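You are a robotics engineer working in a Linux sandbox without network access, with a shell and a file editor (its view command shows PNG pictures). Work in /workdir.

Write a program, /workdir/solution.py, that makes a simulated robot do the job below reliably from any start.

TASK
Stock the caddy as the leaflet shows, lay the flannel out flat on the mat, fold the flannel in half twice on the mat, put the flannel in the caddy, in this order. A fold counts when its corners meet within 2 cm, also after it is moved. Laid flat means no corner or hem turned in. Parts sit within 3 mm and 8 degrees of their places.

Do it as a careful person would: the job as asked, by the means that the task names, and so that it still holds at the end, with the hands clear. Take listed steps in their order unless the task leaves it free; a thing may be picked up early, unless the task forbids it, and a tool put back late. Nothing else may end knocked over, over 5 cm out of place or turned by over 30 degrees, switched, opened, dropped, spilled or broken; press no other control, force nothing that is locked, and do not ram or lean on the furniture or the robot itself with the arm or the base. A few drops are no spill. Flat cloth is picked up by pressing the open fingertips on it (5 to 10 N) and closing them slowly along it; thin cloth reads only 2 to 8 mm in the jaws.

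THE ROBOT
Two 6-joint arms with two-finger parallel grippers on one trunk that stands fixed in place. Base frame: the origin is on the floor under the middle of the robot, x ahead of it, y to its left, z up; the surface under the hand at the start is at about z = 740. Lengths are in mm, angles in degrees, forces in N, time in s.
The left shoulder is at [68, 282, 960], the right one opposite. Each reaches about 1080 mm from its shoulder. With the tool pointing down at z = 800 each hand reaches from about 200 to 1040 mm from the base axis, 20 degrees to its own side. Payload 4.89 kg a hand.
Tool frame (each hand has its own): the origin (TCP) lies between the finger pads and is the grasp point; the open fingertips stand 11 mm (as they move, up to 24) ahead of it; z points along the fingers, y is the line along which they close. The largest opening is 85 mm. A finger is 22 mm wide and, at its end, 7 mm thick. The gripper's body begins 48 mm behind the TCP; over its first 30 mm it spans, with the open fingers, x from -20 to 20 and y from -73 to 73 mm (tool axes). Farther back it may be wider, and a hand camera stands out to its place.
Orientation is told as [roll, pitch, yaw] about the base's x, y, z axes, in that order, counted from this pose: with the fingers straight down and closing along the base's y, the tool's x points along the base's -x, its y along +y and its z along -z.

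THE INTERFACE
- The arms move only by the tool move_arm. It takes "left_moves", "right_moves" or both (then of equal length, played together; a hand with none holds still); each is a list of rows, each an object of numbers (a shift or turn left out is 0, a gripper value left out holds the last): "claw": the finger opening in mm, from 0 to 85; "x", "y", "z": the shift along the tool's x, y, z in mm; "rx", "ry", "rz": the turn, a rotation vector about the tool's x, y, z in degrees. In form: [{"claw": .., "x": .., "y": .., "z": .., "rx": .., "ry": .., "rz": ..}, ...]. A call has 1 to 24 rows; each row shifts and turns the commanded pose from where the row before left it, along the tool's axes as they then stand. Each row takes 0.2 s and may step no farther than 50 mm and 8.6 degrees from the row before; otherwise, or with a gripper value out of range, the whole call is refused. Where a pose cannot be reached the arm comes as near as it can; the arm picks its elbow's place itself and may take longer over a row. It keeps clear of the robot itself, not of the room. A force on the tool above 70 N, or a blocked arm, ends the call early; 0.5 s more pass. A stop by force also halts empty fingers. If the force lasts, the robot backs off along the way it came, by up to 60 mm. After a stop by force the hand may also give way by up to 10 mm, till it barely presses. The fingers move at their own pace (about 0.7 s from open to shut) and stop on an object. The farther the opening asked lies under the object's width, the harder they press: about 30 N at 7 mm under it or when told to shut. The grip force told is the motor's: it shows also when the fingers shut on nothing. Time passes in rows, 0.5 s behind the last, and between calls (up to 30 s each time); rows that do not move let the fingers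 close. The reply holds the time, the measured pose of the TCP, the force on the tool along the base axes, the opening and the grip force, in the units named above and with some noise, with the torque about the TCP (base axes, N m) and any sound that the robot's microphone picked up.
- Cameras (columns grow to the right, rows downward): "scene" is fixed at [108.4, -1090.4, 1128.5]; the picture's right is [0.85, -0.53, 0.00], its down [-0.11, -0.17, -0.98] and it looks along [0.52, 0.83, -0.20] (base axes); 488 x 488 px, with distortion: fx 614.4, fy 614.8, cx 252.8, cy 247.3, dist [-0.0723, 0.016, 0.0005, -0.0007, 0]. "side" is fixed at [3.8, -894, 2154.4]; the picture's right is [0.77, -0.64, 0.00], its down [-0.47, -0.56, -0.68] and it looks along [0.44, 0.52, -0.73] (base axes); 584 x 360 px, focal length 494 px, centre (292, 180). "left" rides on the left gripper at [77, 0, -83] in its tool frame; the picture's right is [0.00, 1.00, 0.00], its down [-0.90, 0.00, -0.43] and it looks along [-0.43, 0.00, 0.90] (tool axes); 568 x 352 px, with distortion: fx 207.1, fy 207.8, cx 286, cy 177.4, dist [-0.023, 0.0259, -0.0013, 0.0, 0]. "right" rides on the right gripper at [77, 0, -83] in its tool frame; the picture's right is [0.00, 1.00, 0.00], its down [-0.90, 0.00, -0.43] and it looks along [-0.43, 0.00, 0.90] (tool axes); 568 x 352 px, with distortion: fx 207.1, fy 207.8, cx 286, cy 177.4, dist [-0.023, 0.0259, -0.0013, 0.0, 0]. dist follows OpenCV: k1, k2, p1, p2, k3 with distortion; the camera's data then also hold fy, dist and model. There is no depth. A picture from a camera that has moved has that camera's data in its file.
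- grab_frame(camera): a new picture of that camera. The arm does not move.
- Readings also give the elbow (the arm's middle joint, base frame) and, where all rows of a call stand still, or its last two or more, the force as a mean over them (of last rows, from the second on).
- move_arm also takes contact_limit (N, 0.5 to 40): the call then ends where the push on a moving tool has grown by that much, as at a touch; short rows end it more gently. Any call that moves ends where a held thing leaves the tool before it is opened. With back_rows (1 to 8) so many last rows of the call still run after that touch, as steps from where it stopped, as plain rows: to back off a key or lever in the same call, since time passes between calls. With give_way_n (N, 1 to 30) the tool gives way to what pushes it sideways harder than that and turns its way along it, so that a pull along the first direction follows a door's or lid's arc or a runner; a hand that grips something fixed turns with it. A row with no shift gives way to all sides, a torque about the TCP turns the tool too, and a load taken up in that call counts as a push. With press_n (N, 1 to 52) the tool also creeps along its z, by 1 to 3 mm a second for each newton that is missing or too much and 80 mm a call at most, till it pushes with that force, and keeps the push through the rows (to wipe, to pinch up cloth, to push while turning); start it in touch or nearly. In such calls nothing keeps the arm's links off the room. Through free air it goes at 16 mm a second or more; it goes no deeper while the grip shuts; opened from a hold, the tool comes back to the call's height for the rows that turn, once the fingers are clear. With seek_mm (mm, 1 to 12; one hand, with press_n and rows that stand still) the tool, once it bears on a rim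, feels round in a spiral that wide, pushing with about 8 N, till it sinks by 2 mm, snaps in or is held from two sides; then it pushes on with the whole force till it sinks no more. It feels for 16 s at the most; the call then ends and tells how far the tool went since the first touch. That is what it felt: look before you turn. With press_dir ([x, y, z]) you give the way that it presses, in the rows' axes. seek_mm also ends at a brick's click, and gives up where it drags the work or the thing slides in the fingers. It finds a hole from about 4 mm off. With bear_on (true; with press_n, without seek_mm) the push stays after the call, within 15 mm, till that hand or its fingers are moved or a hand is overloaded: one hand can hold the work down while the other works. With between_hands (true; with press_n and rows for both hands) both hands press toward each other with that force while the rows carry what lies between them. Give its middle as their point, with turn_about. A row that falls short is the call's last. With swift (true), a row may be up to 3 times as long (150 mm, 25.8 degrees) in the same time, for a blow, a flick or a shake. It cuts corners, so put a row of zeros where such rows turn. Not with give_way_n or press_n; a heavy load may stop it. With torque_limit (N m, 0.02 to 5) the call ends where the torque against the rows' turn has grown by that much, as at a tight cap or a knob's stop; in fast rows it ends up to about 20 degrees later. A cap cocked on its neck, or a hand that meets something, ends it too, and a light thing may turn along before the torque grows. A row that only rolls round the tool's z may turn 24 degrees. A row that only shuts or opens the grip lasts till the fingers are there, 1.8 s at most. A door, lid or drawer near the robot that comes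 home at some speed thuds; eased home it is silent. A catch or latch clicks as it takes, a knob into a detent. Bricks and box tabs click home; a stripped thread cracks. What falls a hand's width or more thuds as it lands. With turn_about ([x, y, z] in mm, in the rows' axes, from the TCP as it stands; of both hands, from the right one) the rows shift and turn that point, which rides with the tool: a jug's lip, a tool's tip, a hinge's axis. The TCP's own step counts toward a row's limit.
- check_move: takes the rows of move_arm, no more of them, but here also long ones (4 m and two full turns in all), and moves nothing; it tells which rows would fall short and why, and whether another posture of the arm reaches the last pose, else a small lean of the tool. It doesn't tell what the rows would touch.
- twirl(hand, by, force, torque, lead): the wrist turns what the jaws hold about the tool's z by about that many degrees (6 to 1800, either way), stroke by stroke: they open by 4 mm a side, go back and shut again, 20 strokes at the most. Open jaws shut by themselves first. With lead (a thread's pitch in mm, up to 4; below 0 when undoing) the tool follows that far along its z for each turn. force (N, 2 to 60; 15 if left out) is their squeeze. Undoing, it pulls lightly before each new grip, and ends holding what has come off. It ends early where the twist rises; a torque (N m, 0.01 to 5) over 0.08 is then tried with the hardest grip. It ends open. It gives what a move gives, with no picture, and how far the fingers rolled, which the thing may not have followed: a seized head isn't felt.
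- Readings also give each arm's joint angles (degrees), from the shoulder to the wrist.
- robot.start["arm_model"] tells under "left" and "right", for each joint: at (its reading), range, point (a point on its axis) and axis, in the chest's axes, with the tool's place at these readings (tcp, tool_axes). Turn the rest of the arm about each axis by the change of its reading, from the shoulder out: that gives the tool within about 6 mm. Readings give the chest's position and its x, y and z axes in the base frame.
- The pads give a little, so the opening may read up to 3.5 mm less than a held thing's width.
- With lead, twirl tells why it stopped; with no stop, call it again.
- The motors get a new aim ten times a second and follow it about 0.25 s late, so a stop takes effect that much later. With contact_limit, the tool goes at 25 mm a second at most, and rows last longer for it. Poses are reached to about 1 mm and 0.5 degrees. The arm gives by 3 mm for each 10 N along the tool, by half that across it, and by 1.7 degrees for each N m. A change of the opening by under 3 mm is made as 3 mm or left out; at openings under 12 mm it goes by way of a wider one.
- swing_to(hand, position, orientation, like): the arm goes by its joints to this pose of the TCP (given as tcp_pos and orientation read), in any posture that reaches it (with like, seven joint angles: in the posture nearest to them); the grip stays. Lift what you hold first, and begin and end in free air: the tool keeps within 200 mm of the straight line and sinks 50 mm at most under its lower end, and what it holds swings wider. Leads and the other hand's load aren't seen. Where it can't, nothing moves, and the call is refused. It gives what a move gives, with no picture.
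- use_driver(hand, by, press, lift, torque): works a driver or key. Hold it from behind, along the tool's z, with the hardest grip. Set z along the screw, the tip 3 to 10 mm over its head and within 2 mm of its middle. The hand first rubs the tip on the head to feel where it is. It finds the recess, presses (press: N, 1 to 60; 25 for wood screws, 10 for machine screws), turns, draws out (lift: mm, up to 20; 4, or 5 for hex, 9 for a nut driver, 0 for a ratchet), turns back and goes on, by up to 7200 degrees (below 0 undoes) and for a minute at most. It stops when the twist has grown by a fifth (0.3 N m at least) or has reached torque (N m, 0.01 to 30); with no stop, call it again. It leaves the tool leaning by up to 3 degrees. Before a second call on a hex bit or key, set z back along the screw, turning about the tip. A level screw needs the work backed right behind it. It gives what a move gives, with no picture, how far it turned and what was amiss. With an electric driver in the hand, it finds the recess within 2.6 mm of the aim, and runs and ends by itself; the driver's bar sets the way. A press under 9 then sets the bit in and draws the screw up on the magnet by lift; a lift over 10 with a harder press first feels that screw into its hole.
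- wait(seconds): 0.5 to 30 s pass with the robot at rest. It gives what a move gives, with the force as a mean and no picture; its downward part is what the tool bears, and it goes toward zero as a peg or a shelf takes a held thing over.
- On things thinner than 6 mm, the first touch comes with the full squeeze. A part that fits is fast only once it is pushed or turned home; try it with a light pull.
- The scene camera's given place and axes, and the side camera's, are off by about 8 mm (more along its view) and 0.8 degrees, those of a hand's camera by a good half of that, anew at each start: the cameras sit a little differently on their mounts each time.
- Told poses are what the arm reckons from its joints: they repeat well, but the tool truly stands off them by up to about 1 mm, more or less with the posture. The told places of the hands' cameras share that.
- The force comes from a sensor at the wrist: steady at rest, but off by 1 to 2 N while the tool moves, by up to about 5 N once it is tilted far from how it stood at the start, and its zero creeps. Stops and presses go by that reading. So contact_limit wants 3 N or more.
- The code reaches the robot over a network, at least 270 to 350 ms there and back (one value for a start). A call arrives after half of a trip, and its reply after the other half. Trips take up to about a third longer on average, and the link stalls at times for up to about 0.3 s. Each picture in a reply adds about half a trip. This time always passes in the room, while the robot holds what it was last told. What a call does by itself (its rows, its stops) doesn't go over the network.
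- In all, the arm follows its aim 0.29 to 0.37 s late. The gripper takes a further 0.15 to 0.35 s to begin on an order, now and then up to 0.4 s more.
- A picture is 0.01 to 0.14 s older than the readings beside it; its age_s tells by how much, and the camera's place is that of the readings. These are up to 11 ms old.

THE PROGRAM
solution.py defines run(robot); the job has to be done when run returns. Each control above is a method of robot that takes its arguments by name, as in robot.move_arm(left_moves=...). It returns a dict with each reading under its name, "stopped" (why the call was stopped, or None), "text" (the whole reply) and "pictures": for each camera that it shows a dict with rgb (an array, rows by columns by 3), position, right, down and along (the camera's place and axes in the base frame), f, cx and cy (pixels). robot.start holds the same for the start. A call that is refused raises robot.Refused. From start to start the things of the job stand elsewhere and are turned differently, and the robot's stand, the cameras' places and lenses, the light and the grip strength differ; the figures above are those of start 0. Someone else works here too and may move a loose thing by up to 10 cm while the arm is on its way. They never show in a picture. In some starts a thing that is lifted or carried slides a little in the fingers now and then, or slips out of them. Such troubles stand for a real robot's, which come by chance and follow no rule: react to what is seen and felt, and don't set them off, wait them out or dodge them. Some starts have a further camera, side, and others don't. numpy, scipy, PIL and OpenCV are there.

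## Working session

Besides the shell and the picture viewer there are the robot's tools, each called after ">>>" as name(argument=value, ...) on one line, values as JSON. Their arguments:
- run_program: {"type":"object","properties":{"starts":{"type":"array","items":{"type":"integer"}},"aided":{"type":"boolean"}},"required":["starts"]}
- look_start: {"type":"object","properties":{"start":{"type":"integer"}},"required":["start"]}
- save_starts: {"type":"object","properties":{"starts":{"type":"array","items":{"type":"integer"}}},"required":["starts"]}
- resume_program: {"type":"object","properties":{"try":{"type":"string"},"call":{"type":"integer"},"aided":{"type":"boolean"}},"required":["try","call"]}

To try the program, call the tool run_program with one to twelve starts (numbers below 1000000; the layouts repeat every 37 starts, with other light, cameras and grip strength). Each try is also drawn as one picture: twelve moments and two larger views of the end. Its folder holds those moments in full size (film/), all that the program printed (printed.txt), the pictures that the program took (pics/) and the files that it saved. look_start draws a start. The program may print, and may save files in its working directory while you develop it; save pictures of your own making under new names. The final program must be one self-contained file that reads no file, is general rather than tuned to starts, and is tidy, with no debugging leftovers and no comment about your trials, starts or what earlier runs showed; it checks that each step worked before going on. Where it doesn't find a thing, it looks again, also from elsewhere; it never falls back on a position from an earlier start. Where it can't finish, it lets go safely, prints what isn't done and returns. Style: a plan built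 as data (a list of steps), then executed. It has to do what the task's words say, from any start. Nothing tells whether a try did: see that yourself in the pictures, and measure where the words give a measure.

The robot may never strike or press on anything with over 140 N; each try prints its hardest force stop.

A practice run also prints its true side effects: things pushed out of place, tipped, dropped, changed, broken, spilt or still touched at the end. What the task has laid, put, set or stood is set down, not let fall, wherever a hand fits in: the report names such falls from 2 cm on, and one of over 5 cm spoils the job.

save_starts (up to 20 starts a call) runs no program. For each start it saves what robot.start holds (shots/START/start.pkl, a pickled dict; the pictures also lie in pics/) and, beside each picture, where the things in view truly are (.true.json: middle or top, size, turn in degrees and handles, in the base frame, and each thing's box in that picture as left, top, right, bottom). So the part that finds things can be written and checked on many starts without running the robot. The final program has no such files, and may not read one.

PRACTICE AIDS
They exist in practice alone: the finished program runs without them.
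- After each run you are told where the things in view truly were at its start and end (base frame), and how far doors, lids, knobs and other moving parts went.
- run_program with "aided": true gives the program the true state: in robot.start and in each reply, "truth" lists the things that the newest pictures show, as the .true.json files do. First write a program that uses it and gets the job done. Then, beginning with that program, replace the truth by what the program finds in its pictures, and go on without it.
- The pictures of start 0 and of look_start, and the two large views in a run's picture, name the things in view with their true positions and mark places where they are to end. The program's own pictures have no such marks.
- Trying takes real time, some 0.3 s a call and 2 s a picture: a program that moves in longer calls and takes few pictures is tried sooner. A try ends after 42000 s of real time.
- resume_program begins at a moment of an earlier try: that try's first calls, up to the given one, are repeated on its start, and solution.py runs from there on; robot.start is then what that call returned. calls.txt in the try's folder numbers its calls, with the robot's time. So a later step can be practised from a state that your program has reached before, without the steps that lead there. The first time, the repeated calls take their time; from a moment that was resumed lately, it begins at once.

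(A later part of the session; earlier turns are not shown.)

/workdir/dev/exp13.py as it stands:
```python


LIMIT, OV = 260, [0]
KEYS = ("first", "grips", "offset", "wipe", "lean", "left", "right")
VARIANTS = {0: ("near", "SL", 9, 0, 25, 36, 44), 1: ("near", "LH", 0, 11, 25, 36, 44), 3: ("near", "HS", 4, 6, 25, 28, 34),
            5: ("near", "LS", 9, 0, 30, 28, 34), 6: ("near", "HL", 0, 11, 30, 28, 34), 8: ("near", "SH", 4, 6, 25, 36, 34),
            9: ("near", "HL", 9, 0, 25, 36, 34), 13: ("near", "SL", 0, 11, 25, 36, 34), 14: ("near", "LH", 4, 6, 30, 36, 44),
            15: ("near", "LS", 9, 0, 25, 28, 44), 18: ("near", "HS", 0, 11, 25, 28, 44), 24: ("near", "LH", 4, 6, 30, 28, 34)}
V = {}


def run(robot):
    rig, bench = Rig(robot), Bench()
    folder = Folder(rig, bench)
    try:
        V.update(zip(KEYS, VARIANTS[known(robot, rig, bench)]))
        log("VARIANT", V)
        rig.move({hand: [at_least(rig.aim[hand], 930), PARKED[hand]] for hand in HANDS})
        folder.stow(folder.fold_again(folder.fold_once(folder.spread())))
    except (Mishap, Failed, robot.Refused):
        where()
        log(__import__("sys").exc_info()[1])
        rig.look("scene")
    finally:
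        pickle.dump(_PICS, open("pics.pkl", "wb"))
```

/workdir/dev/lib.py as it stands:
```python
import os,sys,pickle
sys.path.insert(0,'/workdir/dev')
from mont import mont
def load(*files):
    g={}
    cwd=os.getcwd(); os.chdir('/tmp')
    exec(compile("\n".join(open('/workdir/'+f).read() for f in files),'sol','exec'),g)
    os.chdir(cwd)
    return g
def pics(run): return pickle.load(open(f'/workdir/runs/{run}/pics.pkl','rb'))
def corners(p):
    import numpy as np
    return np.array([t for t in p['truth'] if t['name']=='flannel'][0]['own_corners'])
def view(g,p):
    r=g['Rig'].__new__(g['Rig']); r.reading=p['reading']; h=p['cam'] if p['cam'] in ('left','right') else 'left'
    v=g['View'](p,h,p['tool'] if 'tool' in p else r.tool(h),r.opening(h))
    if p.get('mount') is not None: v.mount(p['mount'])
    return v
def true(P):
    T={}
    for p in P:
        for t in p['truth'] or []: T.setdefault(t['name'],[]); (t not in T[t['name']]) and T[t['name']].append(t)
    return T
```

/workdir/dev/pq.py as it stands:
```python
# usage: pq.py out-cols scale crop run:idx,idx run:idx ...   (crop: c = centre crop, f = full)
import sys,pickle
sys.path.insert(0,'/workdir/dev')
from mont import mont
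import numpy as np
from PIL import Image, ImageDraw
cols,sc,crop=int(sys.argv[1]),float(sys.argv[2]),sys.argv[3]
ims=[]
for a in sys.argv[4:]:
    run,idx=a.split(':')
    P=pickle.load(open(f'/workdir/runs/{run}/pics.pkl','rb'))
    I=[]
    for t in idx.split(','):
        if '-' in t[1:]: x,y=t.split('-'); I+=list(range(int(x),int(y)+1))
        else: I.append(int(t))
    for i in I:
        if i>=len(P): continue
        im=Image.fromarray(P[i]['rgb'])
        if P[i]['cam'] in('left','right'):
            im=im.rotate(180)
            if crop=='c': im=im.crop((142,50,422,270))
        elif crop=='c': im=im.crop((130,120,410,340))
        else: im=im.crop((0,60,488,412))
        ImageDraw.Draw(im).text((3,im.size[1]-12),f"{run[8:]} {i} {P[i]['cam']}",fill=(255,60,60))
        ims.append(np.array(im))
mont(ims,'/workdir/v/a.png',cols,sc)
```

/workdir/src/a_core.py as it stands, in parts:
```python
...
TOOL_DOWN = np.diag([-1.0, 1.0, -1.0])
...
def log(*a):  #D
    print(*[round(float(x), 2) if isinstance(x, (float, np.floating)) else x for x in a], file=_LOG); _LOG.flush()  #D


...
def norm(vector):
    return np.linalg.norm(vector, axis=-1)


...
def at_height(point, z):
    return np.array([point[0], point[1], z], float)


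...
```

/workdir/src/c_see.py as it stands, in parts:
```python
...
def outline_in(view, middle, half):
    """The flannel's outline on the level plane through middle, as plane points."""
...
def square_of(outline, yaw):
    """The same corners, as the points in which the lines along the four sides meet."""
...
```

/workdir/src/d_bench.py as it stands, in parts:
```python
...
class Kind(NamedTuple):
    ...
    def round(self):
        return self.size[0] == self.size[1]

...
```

View /workdir/v/a.png

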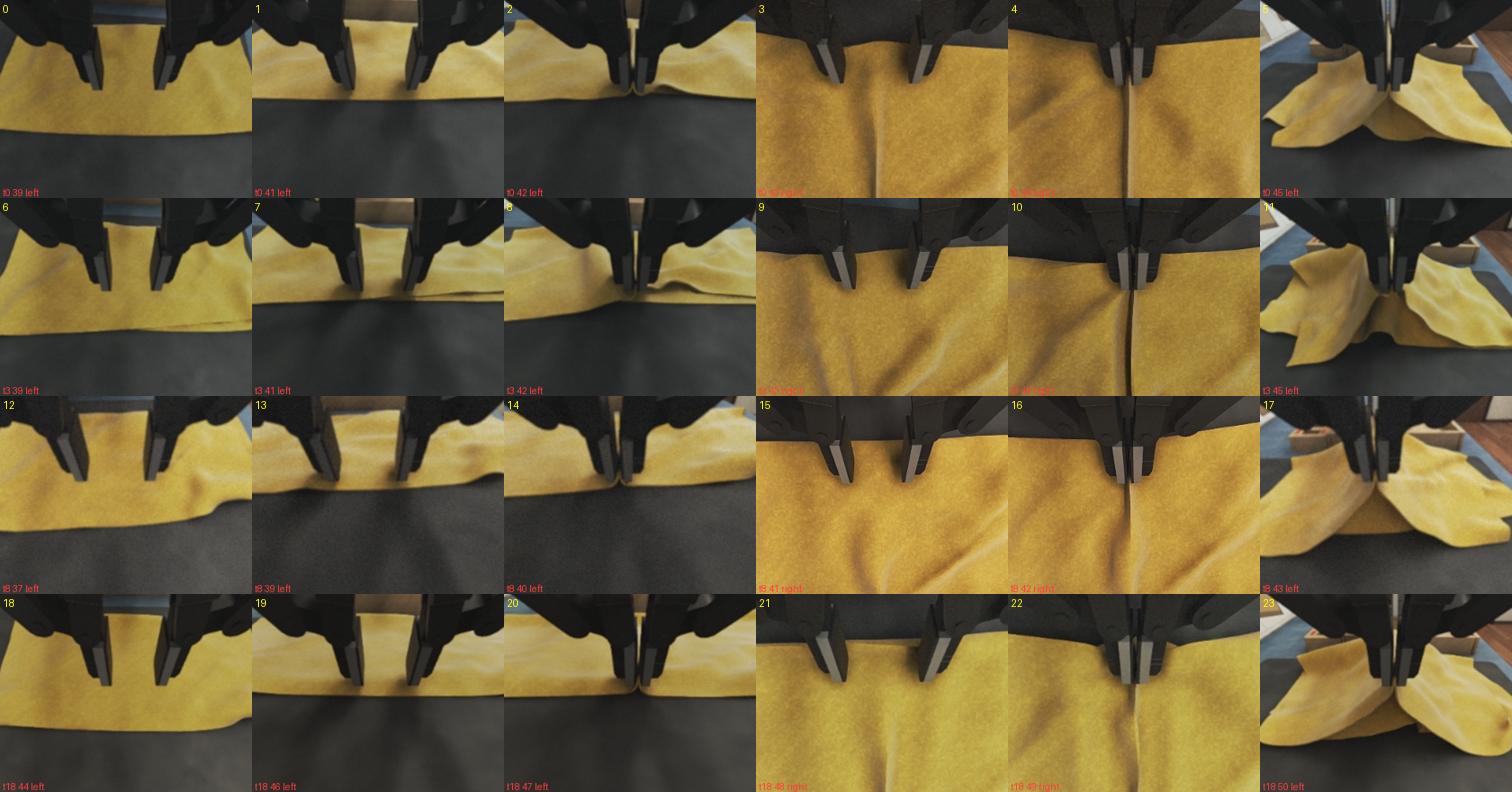

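```bash
cd /workdir; cat > dev/t44.py <<'E'
from lib import *
import numpy as np, re
g=load('src/a_core.py','src/b_fit.py','src/d_bench.py','src/c_see.py'); globals().update(g)
run=sys.argv[1]
for s in sys.argv[2:]:
    L=open(f'../runs/{run}_start{s}/log.txt').read().split('\n')
    k=[i for i,l in enumerate(L) if l.startswith('FOLDED1')]
    if not k: continue
    P=pics(f'{run}_start{s}'); i1=int(L[k[0]-1].split()[1]); i0=[int(L[j+1].split()[1]) for j,l in enumerate(L[:k[0]]) if l.startswith('OVERVIEW')][-2]
    c0=corners(P[i0]); order=[np.argmax(c0[:,:2]@d) for d in ((-1,-1),(1,-1),(1,1),(-1,1))]
    sq=square_of(outline_in(view(g,P[i0]),at_height(c0.mean(0),745),300),0)
    print('==',s,'sq-true',(sq-c0[order][:,:2]).round().astype(int).tolist())
    for i in [i0+3,i0+4,i0+5,i1]:
        r=P[i]['reading']; c=corners(P[i])[order]
        tips=[]
        for h in ('right','left'):
            A=Rotation.from_euler("xyz", r[h+"_orientation"], degrees=True).as_matrix() @ TOOL_DOWN; tips.append(np.array(r[h+'_tcp_pos'])+24*A[:,2])
        d=[norm(c[0]-tips[0]),norm(c[1]-tips[0]),norm(c[2]-tips[1]),norm(c[3]-tips[1])]
        print('  ',i,(c-[0,0,743]).astype(int).tolist(),*([(t-[0,0,743]).astype(int).tolist() for t in tips]+[np.round(d).astype(int).tolist()] if i<i1 else []))
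E
cd dev; python t44.py 038 0 3 8 18 5 9; python pq.py 6 0.9 c 038_start0:34,35,36,37 038_start3:34,35,36,37 038_start8:32,33,34,35 038_start18:39,40,41,42 038_start5:27,28,29,30 038_start9:31,32,33,34
```

```text
== 0 sq-true [[13, -3], [3, -2], [8, 6], [11, -13]]
   34 [[647, 115, 0], [870, 127, 1], [854, 434, 10], [634, 426, 0]] [756, 137, 82] [759, 414, 82] [139, 140, 121, 150]
   35 [[591, 305, 9], [600, 297, 3], [905, 314, 18], [897, 359, 0]] [611, 302, 146] [886, 318, 148] [139, 144, 132, 154]
   36 [[586, 273, 6], [599, 275, 5], [910, 278, 0], [900, 306, 5]] [621, 132, 4] [895, 148, 6] [145, 144, 130, 157]
   38 [[586, 273, 6], [599, 276, 5], [911, 278, 0], [901, 306, 3]]
== 3 sq-true [[3, -2], [6, -5], [12, 9], [4, -9]]
   34 [[647, 20, 9], [863, 24, 3], [849, 328, 1], [632, 327, 8]] [754, 35, 81] [757, 313, 81] [131, 135, 123, 147]
   35 [[595, 221, 14], [602, 208, 6], [900, 226, 21], [899, 260, 1]] [611, 205, 145] [887, 218, 148] [133, 140, 129, 154]
   36 [[595, 175, 9], [599, 175, 0], [906, 175, 5], [905, 206, 5]] [619, 35, 4] [894, 48, 6] [142, 141, 127, 157]
   38 [[592, 161, 9], [598, 174, 0], [904, 175, 8], [900, 207, 6]]
== 8 sq-true [[-1, 1], [8, -1], [11, 8], [-1, -5]]
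   32 [[690, 210, 0], [901, 207, 0], [908, 516, 0], [692, 520, 7]] [803, 228, 85] [814, 505, 85] [143, 131, 127, 147]
   33 [[664, 361, 0], [645, 373, 11], [943, 425, 30], [956, 459, 3]] [659, 402, 145] [936, 419, 148] [151, 138, 119, 153]
   34 [[663, 360, 0], [639, 362, 5], [930, 354, 1], [960, 404, 9]] [668, 234, 5] [945, 249, 6] [126, 131, 106, 156]
   36 [[663, 360, 0], [639, 361, 5], [930, 354, 1], [960, 404, 9]]
== 18 sq-true [[-21, -19], [6, 6], [8, 3], [8, 5]]
   39 [[634, 60, 0], [840, 32, -2], [865, 341, 0], [650, 367, 7]] [746, 57, 81] [757, 342, 82] [139, 127, 136, 134]
   40 [[619, 229, 17], [589, 229, 20], [895, 272, 16], [913, 285, 6]] [610, 255, 144] [896, 268, 149] [131, 129, 133, 145]
   41 [[613, 215, 5], [588, 211, 3], [881, 204, 2], [915, 243, 11]] [619, 83, 4] [905, 99, 7] [131, 131, 108, 144]
   43 [[613, 215, 5], [588, 211, 3], [881, 204, 2], [915, 243, 12]]
== 5 sq-true [[11, 2], [3, -1], [11, 5], [11, -17]]
   27 [[633, 124, 0], [845, 116, 0], [852, 428, 0], [640, 439, 0]] [753, 137, 81] [764, 412, 81] [146, 124, 121, 151]
   28 [[604, 297, 3], [594, 298, 19], [902, 327, 28], [908, 362, 1]] [610, 304, 145] [886, 318, 149] [143, 128, 123, 157]
   29 [[596, 289, 0], [592, 260, 0], [903, 251, 4], [913, 304, 0]] [619, 134, 5] [894, 148, 8] [156, 129, 103, 157]
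   31 [[596, 288, 0], [592, 261, 0], [902, 251, 5], [913, 304, 0]]
== 9 sq-true [[15, 8], [9, -5], [11, 1], [20, 8]]
   31 [[635, 24, 0], [854, 31, 6], [847, 341, 9], [632, 334, 9]] [762, 44, 81] [757, 322, 81] [153, 120, 117, 145]
   32 [[609, 177, 2], [600, 184, 25], [899, 197, 24], [904, 251, 2]] [611, 206, 147] [888, 218, 150] [148, 125, 129, 153]
   33 [[606, 179, 0], [597, 161, 0], [900, 173, 0], [908, 201, 6]] [619, 35, 5] [897, 48, 9] [144, 127, 125, 153]
   35 [[606, 179, 0], [597, 161, 0], [900, 173, 0], [908, 201, 6]]
```

View /workdir/v/a.png

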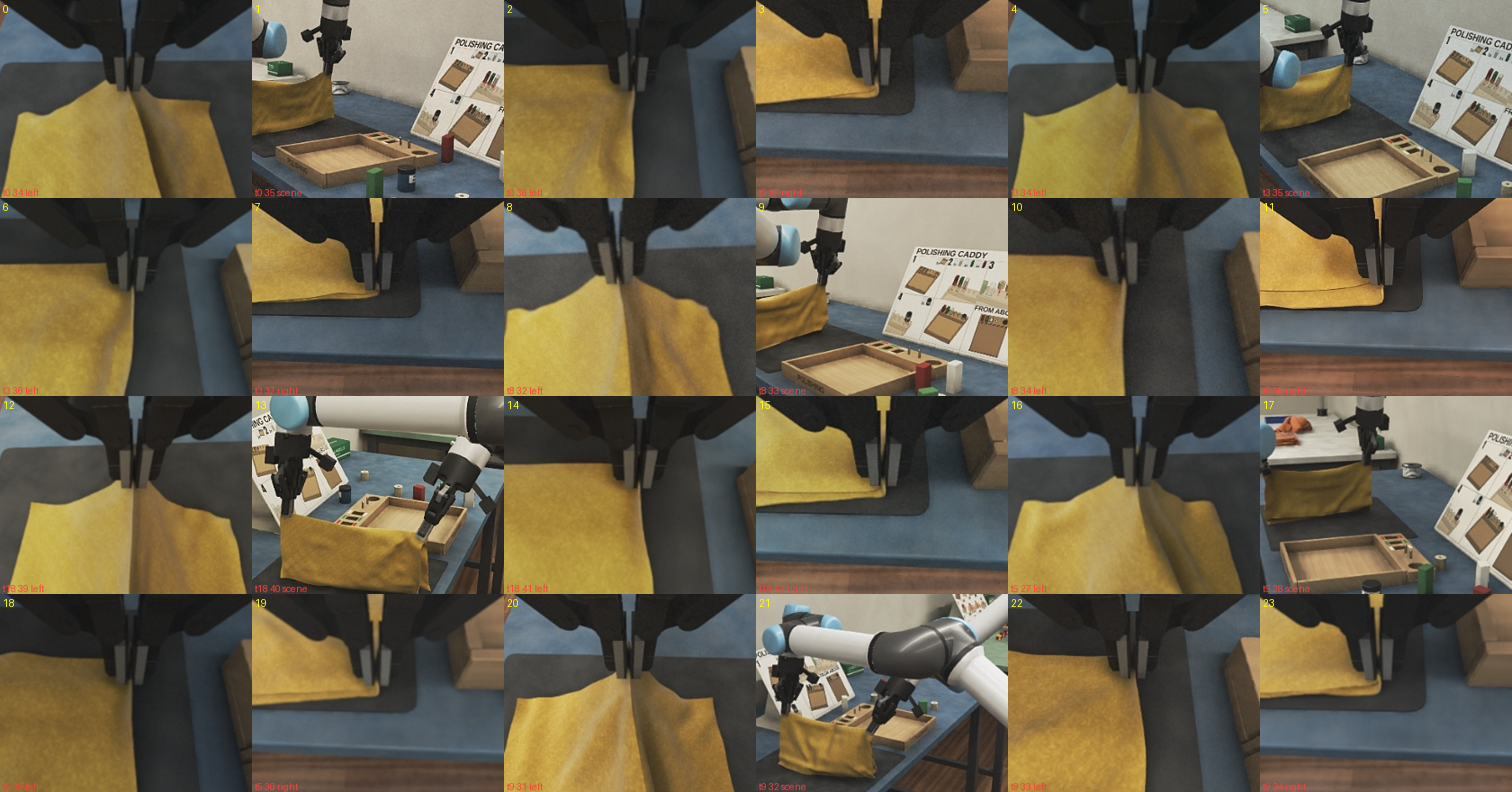

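```bash
cd /workdir; for r in 022 023 024 025 026 027 028 029 030 031 032; do echo "== $r $(grep -c . runs/${r}_start1/log.txt)"; grep -E "^OVERVIEW" -A1 runs/${r}_start1/log.txt | grep pic | cut -c8-110; done; cd dev; python ovs.py 7 215 0.52 022_start1:0~ 023_start1:0~ 024_start1:1~ 025_start1:1~ 026_start1:1~ 027_start1:1~ 028_start1:1~ 036_start1:1~ 037_start1:1~
```

```text
== 022 24
0 left [[631, 133, 741], [649, 428, 768], [936, 442, 752], [943, 132, 746]] 768.0 0.98
== 023 83
0 left [[631, 133, 741], [650, 427, 769], [936, 442, 752], [943, 132, 746]] 769.0 0.98
14 left [[663, 183, 758], [683, 185, 745], [959, 136, 743], [963, 134, 753]] 769.0 0.47
== 024 36
0 left [[631, 133, 741], [649, 428, 768], [936, 442, 752], [943, 132, 746]] 768.0 0.98
8 left [[830, 137, 743], [795, 445, 743], [815, 447, 759], [829, 137, 746]] 761.0 0.49
== 025 33
0 left [[631, 133, 741], [650, 429, 767], [937, 441, 752], [944, 132, 746]] 767.0 0.98
== 026 52
0 left [[631, 133, 741], [650, 429, 767], [937, 441, 752], [944, 132, 746]] 767.0 0.98
8 left [[661, 290, 744], [971, 299, 764], [972, 315, 743], [659, 287, 743]] 764.0 0.5
16 left [[822, 289, 743], [823, 283, 764], [860, 242, 743], [785, 245, 743]] 774.0 0.28
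== 027 71
0 left [[631, 133, 741], [650, 429, 767], [937, 441, 752], [944, 132, 746]] 767.0 0.98
8 left [[661, 290, 744], [971, 299, 764], [972, 315, 743], [659, 287, 743]] 764.0 0.5
16 left [[747, 265, 743], [817, 270, 765], [858, 232, 743], [782, 234, 743]] 773.0 0.27
== 028 35
0 left [[661, 290, 744], [971, 299, 764], [972, 315, 743], [659, 287, 743]] 764.0 0.5
== 029 29
0 left [[661, 290, 744], [971, 299, 764], [972, 315, 743], [659, 287, 743]] 764.0 0.5
8 left [[780, 285, 743], [801, 279, 765], [831, 274, 743], [803, 282, 743]] 765.0 0.26
== 030 32
0 left [[661, 290, 744], [971, 299, 764], [972, 315, 743], [659, 287, 743]] 764.0 0.5
10 left [[797, 308, 744], [796, 302, 753], [830, 283, 744], [769, 251, 743]] 786.0 0.26
== 031 32
0 left [[661, 290, 744], [971, 299, 764], [972, 315, 743], [659, 287, 743]] 764.0 0.5
== 032 36
0 left [[661, 290, 744], [971, 299, 764], [972, 315, 743], [659, 287, 743]] 764.0 0.5
11 left [[807, 310, 752], [814, 293, 772], [847, 246, 743], [766, 230, 743]] 776.0 0.28Traceback (most recent call last):
  File "/workdir/dev/ovs.py", line 25, in <module>
    q=np.array(re.findall(r'\[(.*?)\]',l)[1].split(),float); cv2.circle(im,px(q),6,(0,0,255) if 'left' in l else (0,160,0),1)
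               ~~~~~~~~~~~~~~~~~~~~~~~~~~^^^
IndexError: list index out of range
```

View /workdir/v/a.png

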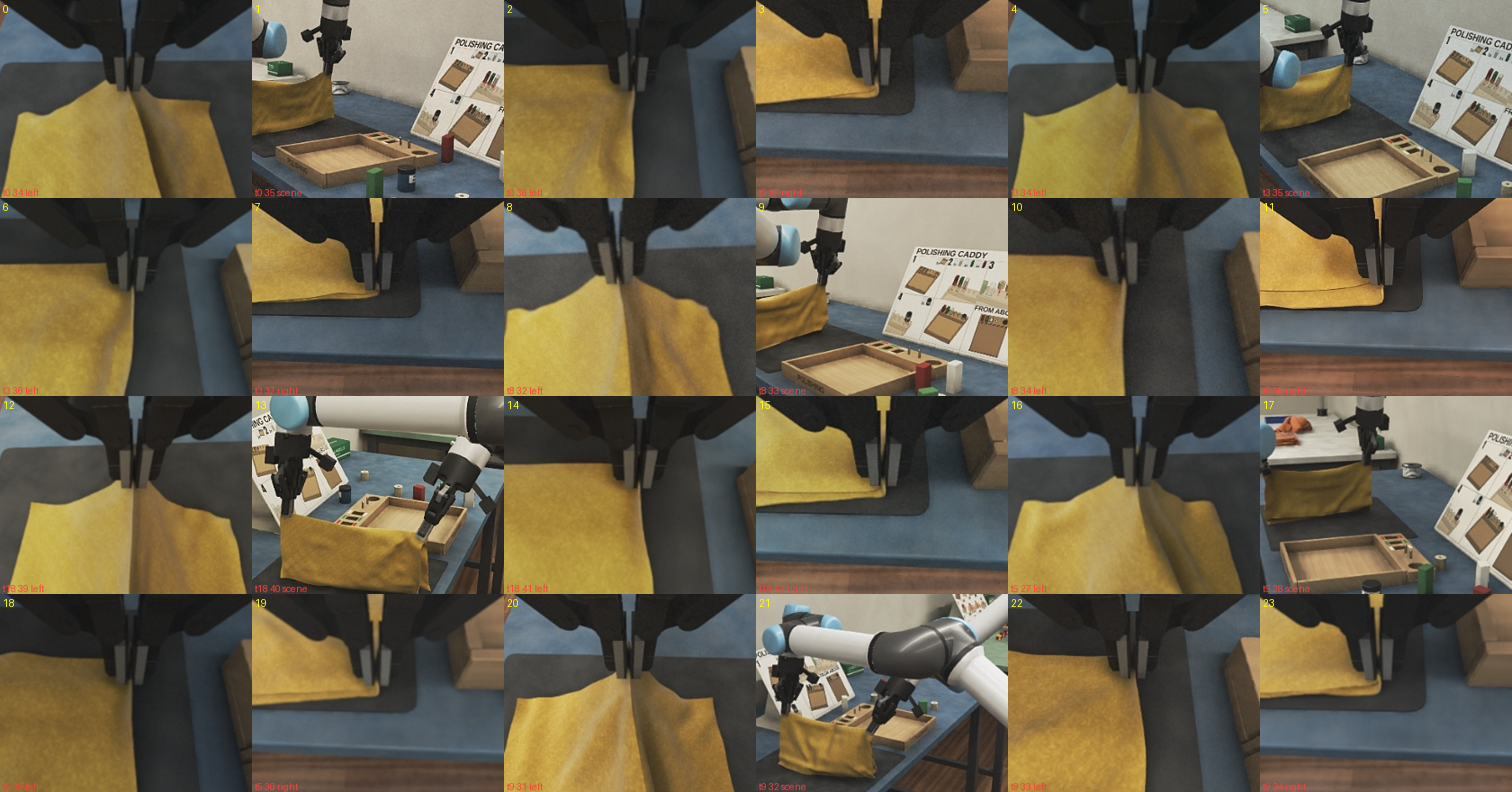

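```bash
cd /workdir; ls; wc -l src/*.py dev/exp13.py dev/states.py; cat src/a_core.py
```

```text
__pycache__
dev
pics
runs
shots
solution.py
src
start0
v
  336 src/a_core.py
  151 src/b_fit.py
  115 src/c_see.py
  306 src/d_bench.py
  321 src/e_stock.py
  422 src/f_fold.py
   25 dev/exp13.py
   21 dev/states.py
 1697 total
"""Stock the polishing caddy, then spread the flannel, fold it twice and put it in the caddy.

Lengths are in mm, angles in degrees, places in the base frame. A hand's pose is the vector
[x, y, z, lean_x, lean_y, yaw]: the tool is turned by yaw about the vertical and then leant, so
that the fingers point toward (lean_x, lean_y) by as many degrees as that vector is long.
"""
import itertools
from functools import cached_property, lru_cache
from typing import NamedTuple
import pickle, time  #D

import cv2
import numpy as np
from scipy import ndimage, optimize, spatial
from scipy.spatial.transform import Rotation

HANDS = ("left", "right")
UP = np.array([0.0, 0.0, 1.0])
TOOL_DOWN = np.diag([-1.0, 1.0, -1.0])
PAD_WIDTH = 22.0
_LOG = open("log.txt", "w")  #D
_PICS = []  #D
np.set_printoptions(precision=1, suppress=True, linewidth=200)  #D
def log(*a):  #D
    print(*[round(float(x), 2) if isinstance(x, (float, np.floating)) else x for x in a], file=_LOG); _LOG.flush()  #D


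class Mishap(Exception):
    """A thing is not where it was thought to be; a new look and a new try may help."""


class Failed(Exception):
    """A step could not be done."""


# ---------------------------------------------------------------- geometry

def heading(angle):
    return np.array([np.cos(np.radians(angle)), np.sin(np.radians(angle))])


def bearing(vector):
    return float(np.degrees(np.arctan2(vector[1], vector[0])))


def wrap(angle, period=360.0):
    return (angle + period / 2) % period - period / 2


def norm(vector):
    return np.linalg.norm(vector, axis=-1)


def unit(vector):
    return np.asarray(vector, float) / max(norm(vector), 1e-9)


def across(vector):
    """The plane vector turned a quarter turn to the left."""
    return np.array([-vector[1], vector[0]])


def at_height(point, z):
    return np.array([point[0], point[1], z], float)


def pose(point, yaw=0.0, lean=(0.0, 0.0)):
    return np.array([*point[:3], *lean, yaw], float)


def shifted(q, offset):
    return q + np.array([*offset, 0.0, 0.0, 0.0])


def at_least(q, z):
    return shifted(q, max(0.0, z - q[2]) * UP)


def lean_matrix(lean):
    return Rotation.from_rotvec([lean[1], -lean[0], 0.0], degrees=True).as_matrix()


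def tool_axes(q):
    return lean_matrix(q[3:5]) @ turn_matrix("z", q[5]) @ TOOL_DOWN


def downward(q):
    """The downward direction in the tool's axes."""
    return (-tool_axes(q)[2]).tolist()


def turn_matrix(axis, angle):
    return Rotation.from_euler(axis, angle, degrees=True).as_matrix()


def frame(point, axes=np.eye(3)):
    return np.block([[axes, np.array(point, float)[:, None]], [np.zeros((1, 3)), np.ones((1, 1))]])


def level_frame(place, z=0.0):
    """The frame at a place [x, y, yaw] of the table."""
    return frame(at_height(place, z), turn_matrix("z", place[2]))


def carried(matrix, points):
    return np.asarray(points, float) @ matrix[:3, :3].T + matrix[:3, 3]


def pose_of(tool):
    """The pose of a hand whose tool has this frame."""
    lean = unit(tool[:2, 2]) * np.degrees(np.arccos(np.clip(-tool[2, 2], -1, 1)))
    return pose(tool[:3, 3], bearing((lean_matrix(lean).T @ tool[:3, :3] @ TOOL_DOWN)[:, 0]), lean)


def tip_ahead(opening):
    """How far the fingertips stand ahead of the TCP; the linkage swings them forward as they shut."""
    return np.sqrt(57.15 ** 2 - (opening / 2 - 5.1) ** 2) - 32.8


# ---------------------------------------------------------------- the arms

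SIDE = {"left": 1.0, "right": -1.0}
UPPER_ARM, FOREARM, WRIST_SIDE, WRIST_AHEAD, WRIST_TO_TCP = 425.0, 392.0, 134.0, 100.0, 242.0


def shoulder(hand):
    return np.array([60.0, 420.0 * SIDE[hand], 960.0])


class Posture:
    """Where the joints of an arm lie for a pose of its hand."""

    def __init__(self, hand, q):
        axes, base, side = tool_axes(q), shoulder(hand), SIDE[hand]
        self.wrist = q[:3] - WRIST_TO_TCP * axes[:, 2]
        flat = (self.wrist - base)[:2]
        self.azimuth = bearing(flat) + side * np.degrees(np.arcsin(min(1.0, WRIST_SIDE / norm(flat))))
        ahead, normal = at_height(heading(self.azimuth), 0), at_height(heading(self.azimuth + 90), 0)
        link = np.cross(axes[:, 2], normal)
        self.regular = norm(link)
        link = unit(link)
        self.inner_wrist = self.wrist - WRIST_AHEAD * link
        self.forearm_end = self.inner_wrist + side * WRIST_SIDE * normal
        out, rise = (self.forearm_end - base) @ ahead, self.forearm_end[2] - base[2]
        span = np.hypot(out, rise)
        self.spare = min(UPPER_ARM + FOREARM - span, span - 200.0)
        cosine = (UPPER_ARM ** 2 + span ** 2 - FOREARM ** 2) / (2 * UPPER_ARM * span)
        lift = np.arctan2(rise, out) + np.arccos(np.clip(cosine, -1, 1))
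        self.elbow = base + UPPER_ARM * (np.cos(lift) * ahead + np.sin(lift) * UP)
        self.roll = np.degrees(np.arctan2(np.cross(-link, axes[:, 0]) @ axes[:, 2], -link @ axes[:, 0]))
        self.roll += 360 * np.round((self.azimuth - q[5] - self.roll) / 360)

    def underside(self):
        """Points under the wrist's joints."""
        disc = np.insert(45 * heading(np.arange(0, 360, 45)).T, 2, -62, axis=1)
        return np.vstack([joint + disc for joint in (self.wrist, self.inner_wrist, self.forearm_end)])

    def fine(self, spare=10.0):
        return self.spare >= spare and abs(self.roll) <= 170 and self.regular > 0.3


def leant_to_reach(hand, point, yaw, ahead=0.0, lean=(0.0, 0.0), toward=None):
    """The pose with this point so far ahead of the TCP, and with this lean.

    Where the arm needs that, it leans farther: away from the shoulder, or else along the bearing toward."""
    way = heading(bearing(point - shoulder(hand)) if toward is None else toward)
    for extra in np.arange(0.0, 70.0 - norm(lean), 2.0):
        q = pose(point, yaw, lean + extra * way)
        q = shifted(q, -ahead * tool_axes(q)[:, 2])
        if Posture(hand, q).spare >= 10:
            break
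    return q


# ---------------------------------------------------------------- pictures

class View:
    """A picture of a hand's camera, with the camera's frame and lens and with the frame and opening of the hand."""

    def __init__(self, data, hand, tool, opening):
        self.rgb, self.hand, self.tool, self.opening = data["rgb"].astype(np.float32), hand, tool, opening
        self.told = frame(data["position"], Rotation.from_matrix(np.column_stack([data["right"], data["down"], data["along"]])).as_matrix())
        self.lens = np.array([[data["f"], 0, data["cx"]], [0, data.get("fy", data["f"]), data["cy"]], [0, 0, 1]], float)
        self.dist = np.array(data.get("dist", np.zeros(5)), float)
        self.mount(np.zeros(6))

    @cached_property
    def tones(self):
        """For each pixel: log red over green, log blue over green, and log green."""
        red, green, blue = np.moveaxis(np.log(cv2.GaussianBlur(self.rgb, (0, 0), 0.6) + 2), -1, 0)
        return np.stack([red - green, blue - green, green], -1)

    def mount(self, error):
        """Correct the told place by the shift and the turn with which the camera sits on its mount."""
        self.position = carried(self.told, error[:3])
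        self.axes = self.told[:3, :3] @ Rotation.from_rotvec(error[3:], degrees=True).as_matrix()

    def shows(self, points):
        """Which of the points lie within the picture and not behind the fingers."""
        pixels = self.project(points)
        inside = (pixels > 4).all(-1) & (pixels < np.array(self.rgb.shape[1::-1]) - 5).all(-1)
        eye, ray = (self.position - self.tool[:3, 3]) @ self.tool[:3, :3], (np.asarray(points, float) - self.position) @ self.tool[:3, :3]
        _, y, z = np.moveaxis(eye + ray * (eye[0] - PAD_WIDTH / 2) / np.maximum(-ray[..., :1], 1e-6), -1, 0)
        behind = tip_ahead(self.opening) + 4 - z
        between = (np.abs(y) < 0.85 * self.opening / 2 - 3) & (z > -35)
        return inside & ((behind < 0) | between | (np.abs(y) > self.opening / 2 + 14 + behind))

    def project(self, points):
        """Pixels of the points; far outside the picture for those that the camera cannot see."""
        local = (np.asarray(points, float) - self.position) @ self.axes
        depth = np.maximum(local[..., 2], 1e-3)
        x, y = local[..., 0] / depth, local[..., 1] / depth
        r2 = np.minimum(x * x + y * y, 4.0)
        k1, k2, p1, p2, k3 = self.dist
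        gain = 1 + r2 * (k1 + r2 * (k2 + r2 * k3))
        u = x * gain + 2 * p1 * x * y + p2 * (r2 + 2 * x * x)
        v = y * gain + p1 * (r2 + 2 * y * y) + 2 * p2 * x * y
        pixels = np.stack([u, v], -1) * self.lens.diagonal()[:2] + self.lens[:2, 2]
        return np.where(r2[..., None] < 4.0, pixels, -1000.0)

    def rays(self, pixels):
        pixels = np.asarray(pixels, float)
        ideal = cv2.undistortPoints(pixels.reshape(-1, 1, 2), self.lens, self.dist).reshape(-1, 2)
        rays = np.column_stack([ideal, np.ones(len(ideal))]) @ self.axes.T
        return (rays / norm(rays)[:, None]).reshape(*pixels.shape[:-1], 3)

    def on_plane(self, pixels, point, normal=UP):
        rays = self.rays(pixels)
        return self.position + rays * (((point - self.position) @ normal) / (rays @ normal))[..., None]

    def sample(self, image, points, outside=0.0):
        """The image's values at the pixels where a two-dimensional array of points appears."""
        pixels = self.project(points).astype(np.float32)
        return cv2.remap(image.astype(np.float32), pixels[..., 0], pixels[..., 1], cv2.INTER_LINEAR,
                         borderMode=cv2.BORDER_CONSTANT, borderValue=(outside,) * 3)

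    def edge_strength(self, lines):
        """How fast the colour changes along these lines of pixels; changes of shade count less."""
        slope = slopes(self.rgb, lines)
        return norm(slope - 0.6 * slope.mean(axis=-1, keepdims=True))


def slopes(image, lines):
    return ndimage.gaussian_filter1d(cv2.remap(image, lines[..., 0], lines[..., 1], cv2.INTER_CUBIC), 1.5, axis=1, order=1, mode="nearest")


def triangulate(eyes, points):
    """The place where the lines from the eyes through the points meet, and the widest miss."""
    rejections = [np.eye(3) - np.outer(d, d) for d in (unit(point - eye) for eye, point in zip(eyes, points))]
    place = np.linalg.solve(sum(rejections), sum(r @ eye for r, eye in zip(rejections, eyes)))
    return place, max(norm(r @ (place - eye)) for r, eye in zip(rejections, eyes))


# ---------------------------------------------------------------- the robot

class Rig:
    """The robot, driven by poses in the base frame."""

    def __init__(self, robot):
        self.robot = robot
        self.reading = robot.start
        self.aim = {hand: self.pose(hand) for hand in HANDS}
        self.mounts = {hand: np.zeros(6) for hand in HANDS}
        self.eyes = {}

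    def tool(self, hand):
        axes = Rotation.from_euler("xyz", self.reading[hand + "_orientation"], degrees=True).as_matrix() @ TOOL_DOWN
        return frame(self.reading[hand + "_tcp_pos"], axes)

    def pose(self, hand, tool=None):
        q = pose_of(self.tool(hand) if tool is None else tool)
        roll = -SIDE[hand] * self.reading[hand + "_joint angles"][6]
        q[5] += 360 * np.round((Posture(hand, q).roll - roll) / 360)
        return q

    def opening(self, hand):
        return self.reading[hand + "_opening"]

    def force(self, hand):
        return np.array(self.reading[hand + "_ft_force"], float)

    def send(self, rows, **options):
        """One call of move_arm; returns why it was stopped, or None."""
        t0 = time.time()  #D
        self.reading = self.robot.move_arm(**{hand + "_moves": moves for hand, moves in rows.items()}, **options)
        log("   t", self.reading["t"], "w", round(time.time() - t0), "n", len(list(rows.values())[0]), options or "", (self.reading["stopped"] or "")[:150], *[f"{h[0].upper()} {self.pose(h)} F{self.force(h)} o{self.opening(h)} g{self.reading[h + '_grasp_force']}" for h in rows])  #D
        return self.reading["stopped"]

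    def move(self, paths, step=45.0, turn=8.4, claw=None, **options):
        """Lead the hands together through their lists of poses; returns why they were stopped, or None."""
        paths = {hand: np.vstack([self.aim[hand], path]) for hand, path in paths.items()}
        legs = np.array([np.diff(path, axis=0) for path in paths.values()])
        turn /= 1 + max(norm(path[:, 3:5]).max() for path in paths.values()) / 200
        counts = np.maximum(norm(legs[..., :3]) / step, norm(legs[..., 3:]) / turn).max(axis=0)
        counts = np.maximum(np.ceil(counts - 1e-6), 1).astype(int)
        marks = np.concatenate([[0]] + [leg + np.arange(1, n + 1) / n for leg, n in enumerate(counts)])
        poses = {hand: np.column_stack([np.interp(marks, np.arange(len(path)), column) for column in path.T]) for hand, path in paths.items()}
        for batch in np.array_split(np.arange(1, len(marks)), np.ceil((len(marks) - 1) / 24)):
            rows = {hand: [row_between(way[k - 1], way[k]) for k in batch] for hand, way in poses.items()}
            for hand in set(rows) & set(claw or ()):
                rows[hand][0]["claw"] = float(claw[hand])
            stopped = self.send(rows, **options)
            misses = {hand: self.pose(hand) - way[batch[-1]] for hand, way in poses.items()}
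            for hand, miss in misses.items():
                astray = stopped or norm(miss[:3]) > 5 or norm(miss[3:]) > 2
                if astray and not stopped: log("   ASTRAY", hand, miss, [l[:200] for l in self.reading["text"].split("\n") if ":" not in l[:25]][:1])  #D
                self.aim[hand] = poses[hand][batch[-1]] + (miss if astray or "press_n" in options else 0)
            if stopped or max(norm(miss[:3]) for miss in misses.values()) > 15:
                return stopped or "fell short"
        return None

    def grip(self, openings, **options):
        """Take the jaws through their lists of openings while the arms stand still."""
        stopped = self.send({hand: [{"claw": float(w)} for w in widths] for hand, widths in openings.items()}, **options)
        if stopped or options:
            self.aim.update({hand: self.pose(hand) for hand in openings})
        return stopped

    def look(self, camera):
        reply = self.robot.grab_frame(camera=camera)
        hand = camera if camera in HANDS else "left"
        view = View(reply["pictures"][camera], hand, self.tool(hand), self.opening(hand))
        view.mount(self.mounts.get(camera, np.zeros(6)))
        if camera in self.eyes:
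            view.tool = view.told @ np.linalg.inv(self.eyes[hand])
            self.aim[hand] = self.pose(hand, view.tool)
        view.index = len(_PICS); _PICS.append(dict(reply["pictures"][camera], cam=camera, mount=self.mounts.get(camera), tool=view.tool, truth=reply.get("truth"), reading={k: v for k, v in self.reading.items() if k.startswith(HANDS) or k == "t"}))  #D
        fl = [t for t in reply.get("truth") or [] if t["name"] == "flannel"]  #D
        log("   pic", view.index, camera, *([np.array(fl[0]["own_corners"]).astype(int).tolist(), fl[0]["top_z"], fl[0]["lies_open"]] if fl else []))  #D
        return view


def row_between(a, b):
    axes = tool_axes(a)
    turn = Rotation.from_matrix(axes.T @ tool_axes(b)).as_rotvec(degrees=True)
    return dict(zip(("x", "y", "z", "rx", "ry", "rz"), map(float, [*axes.T @ (b - a)[:3], *turn])))
```

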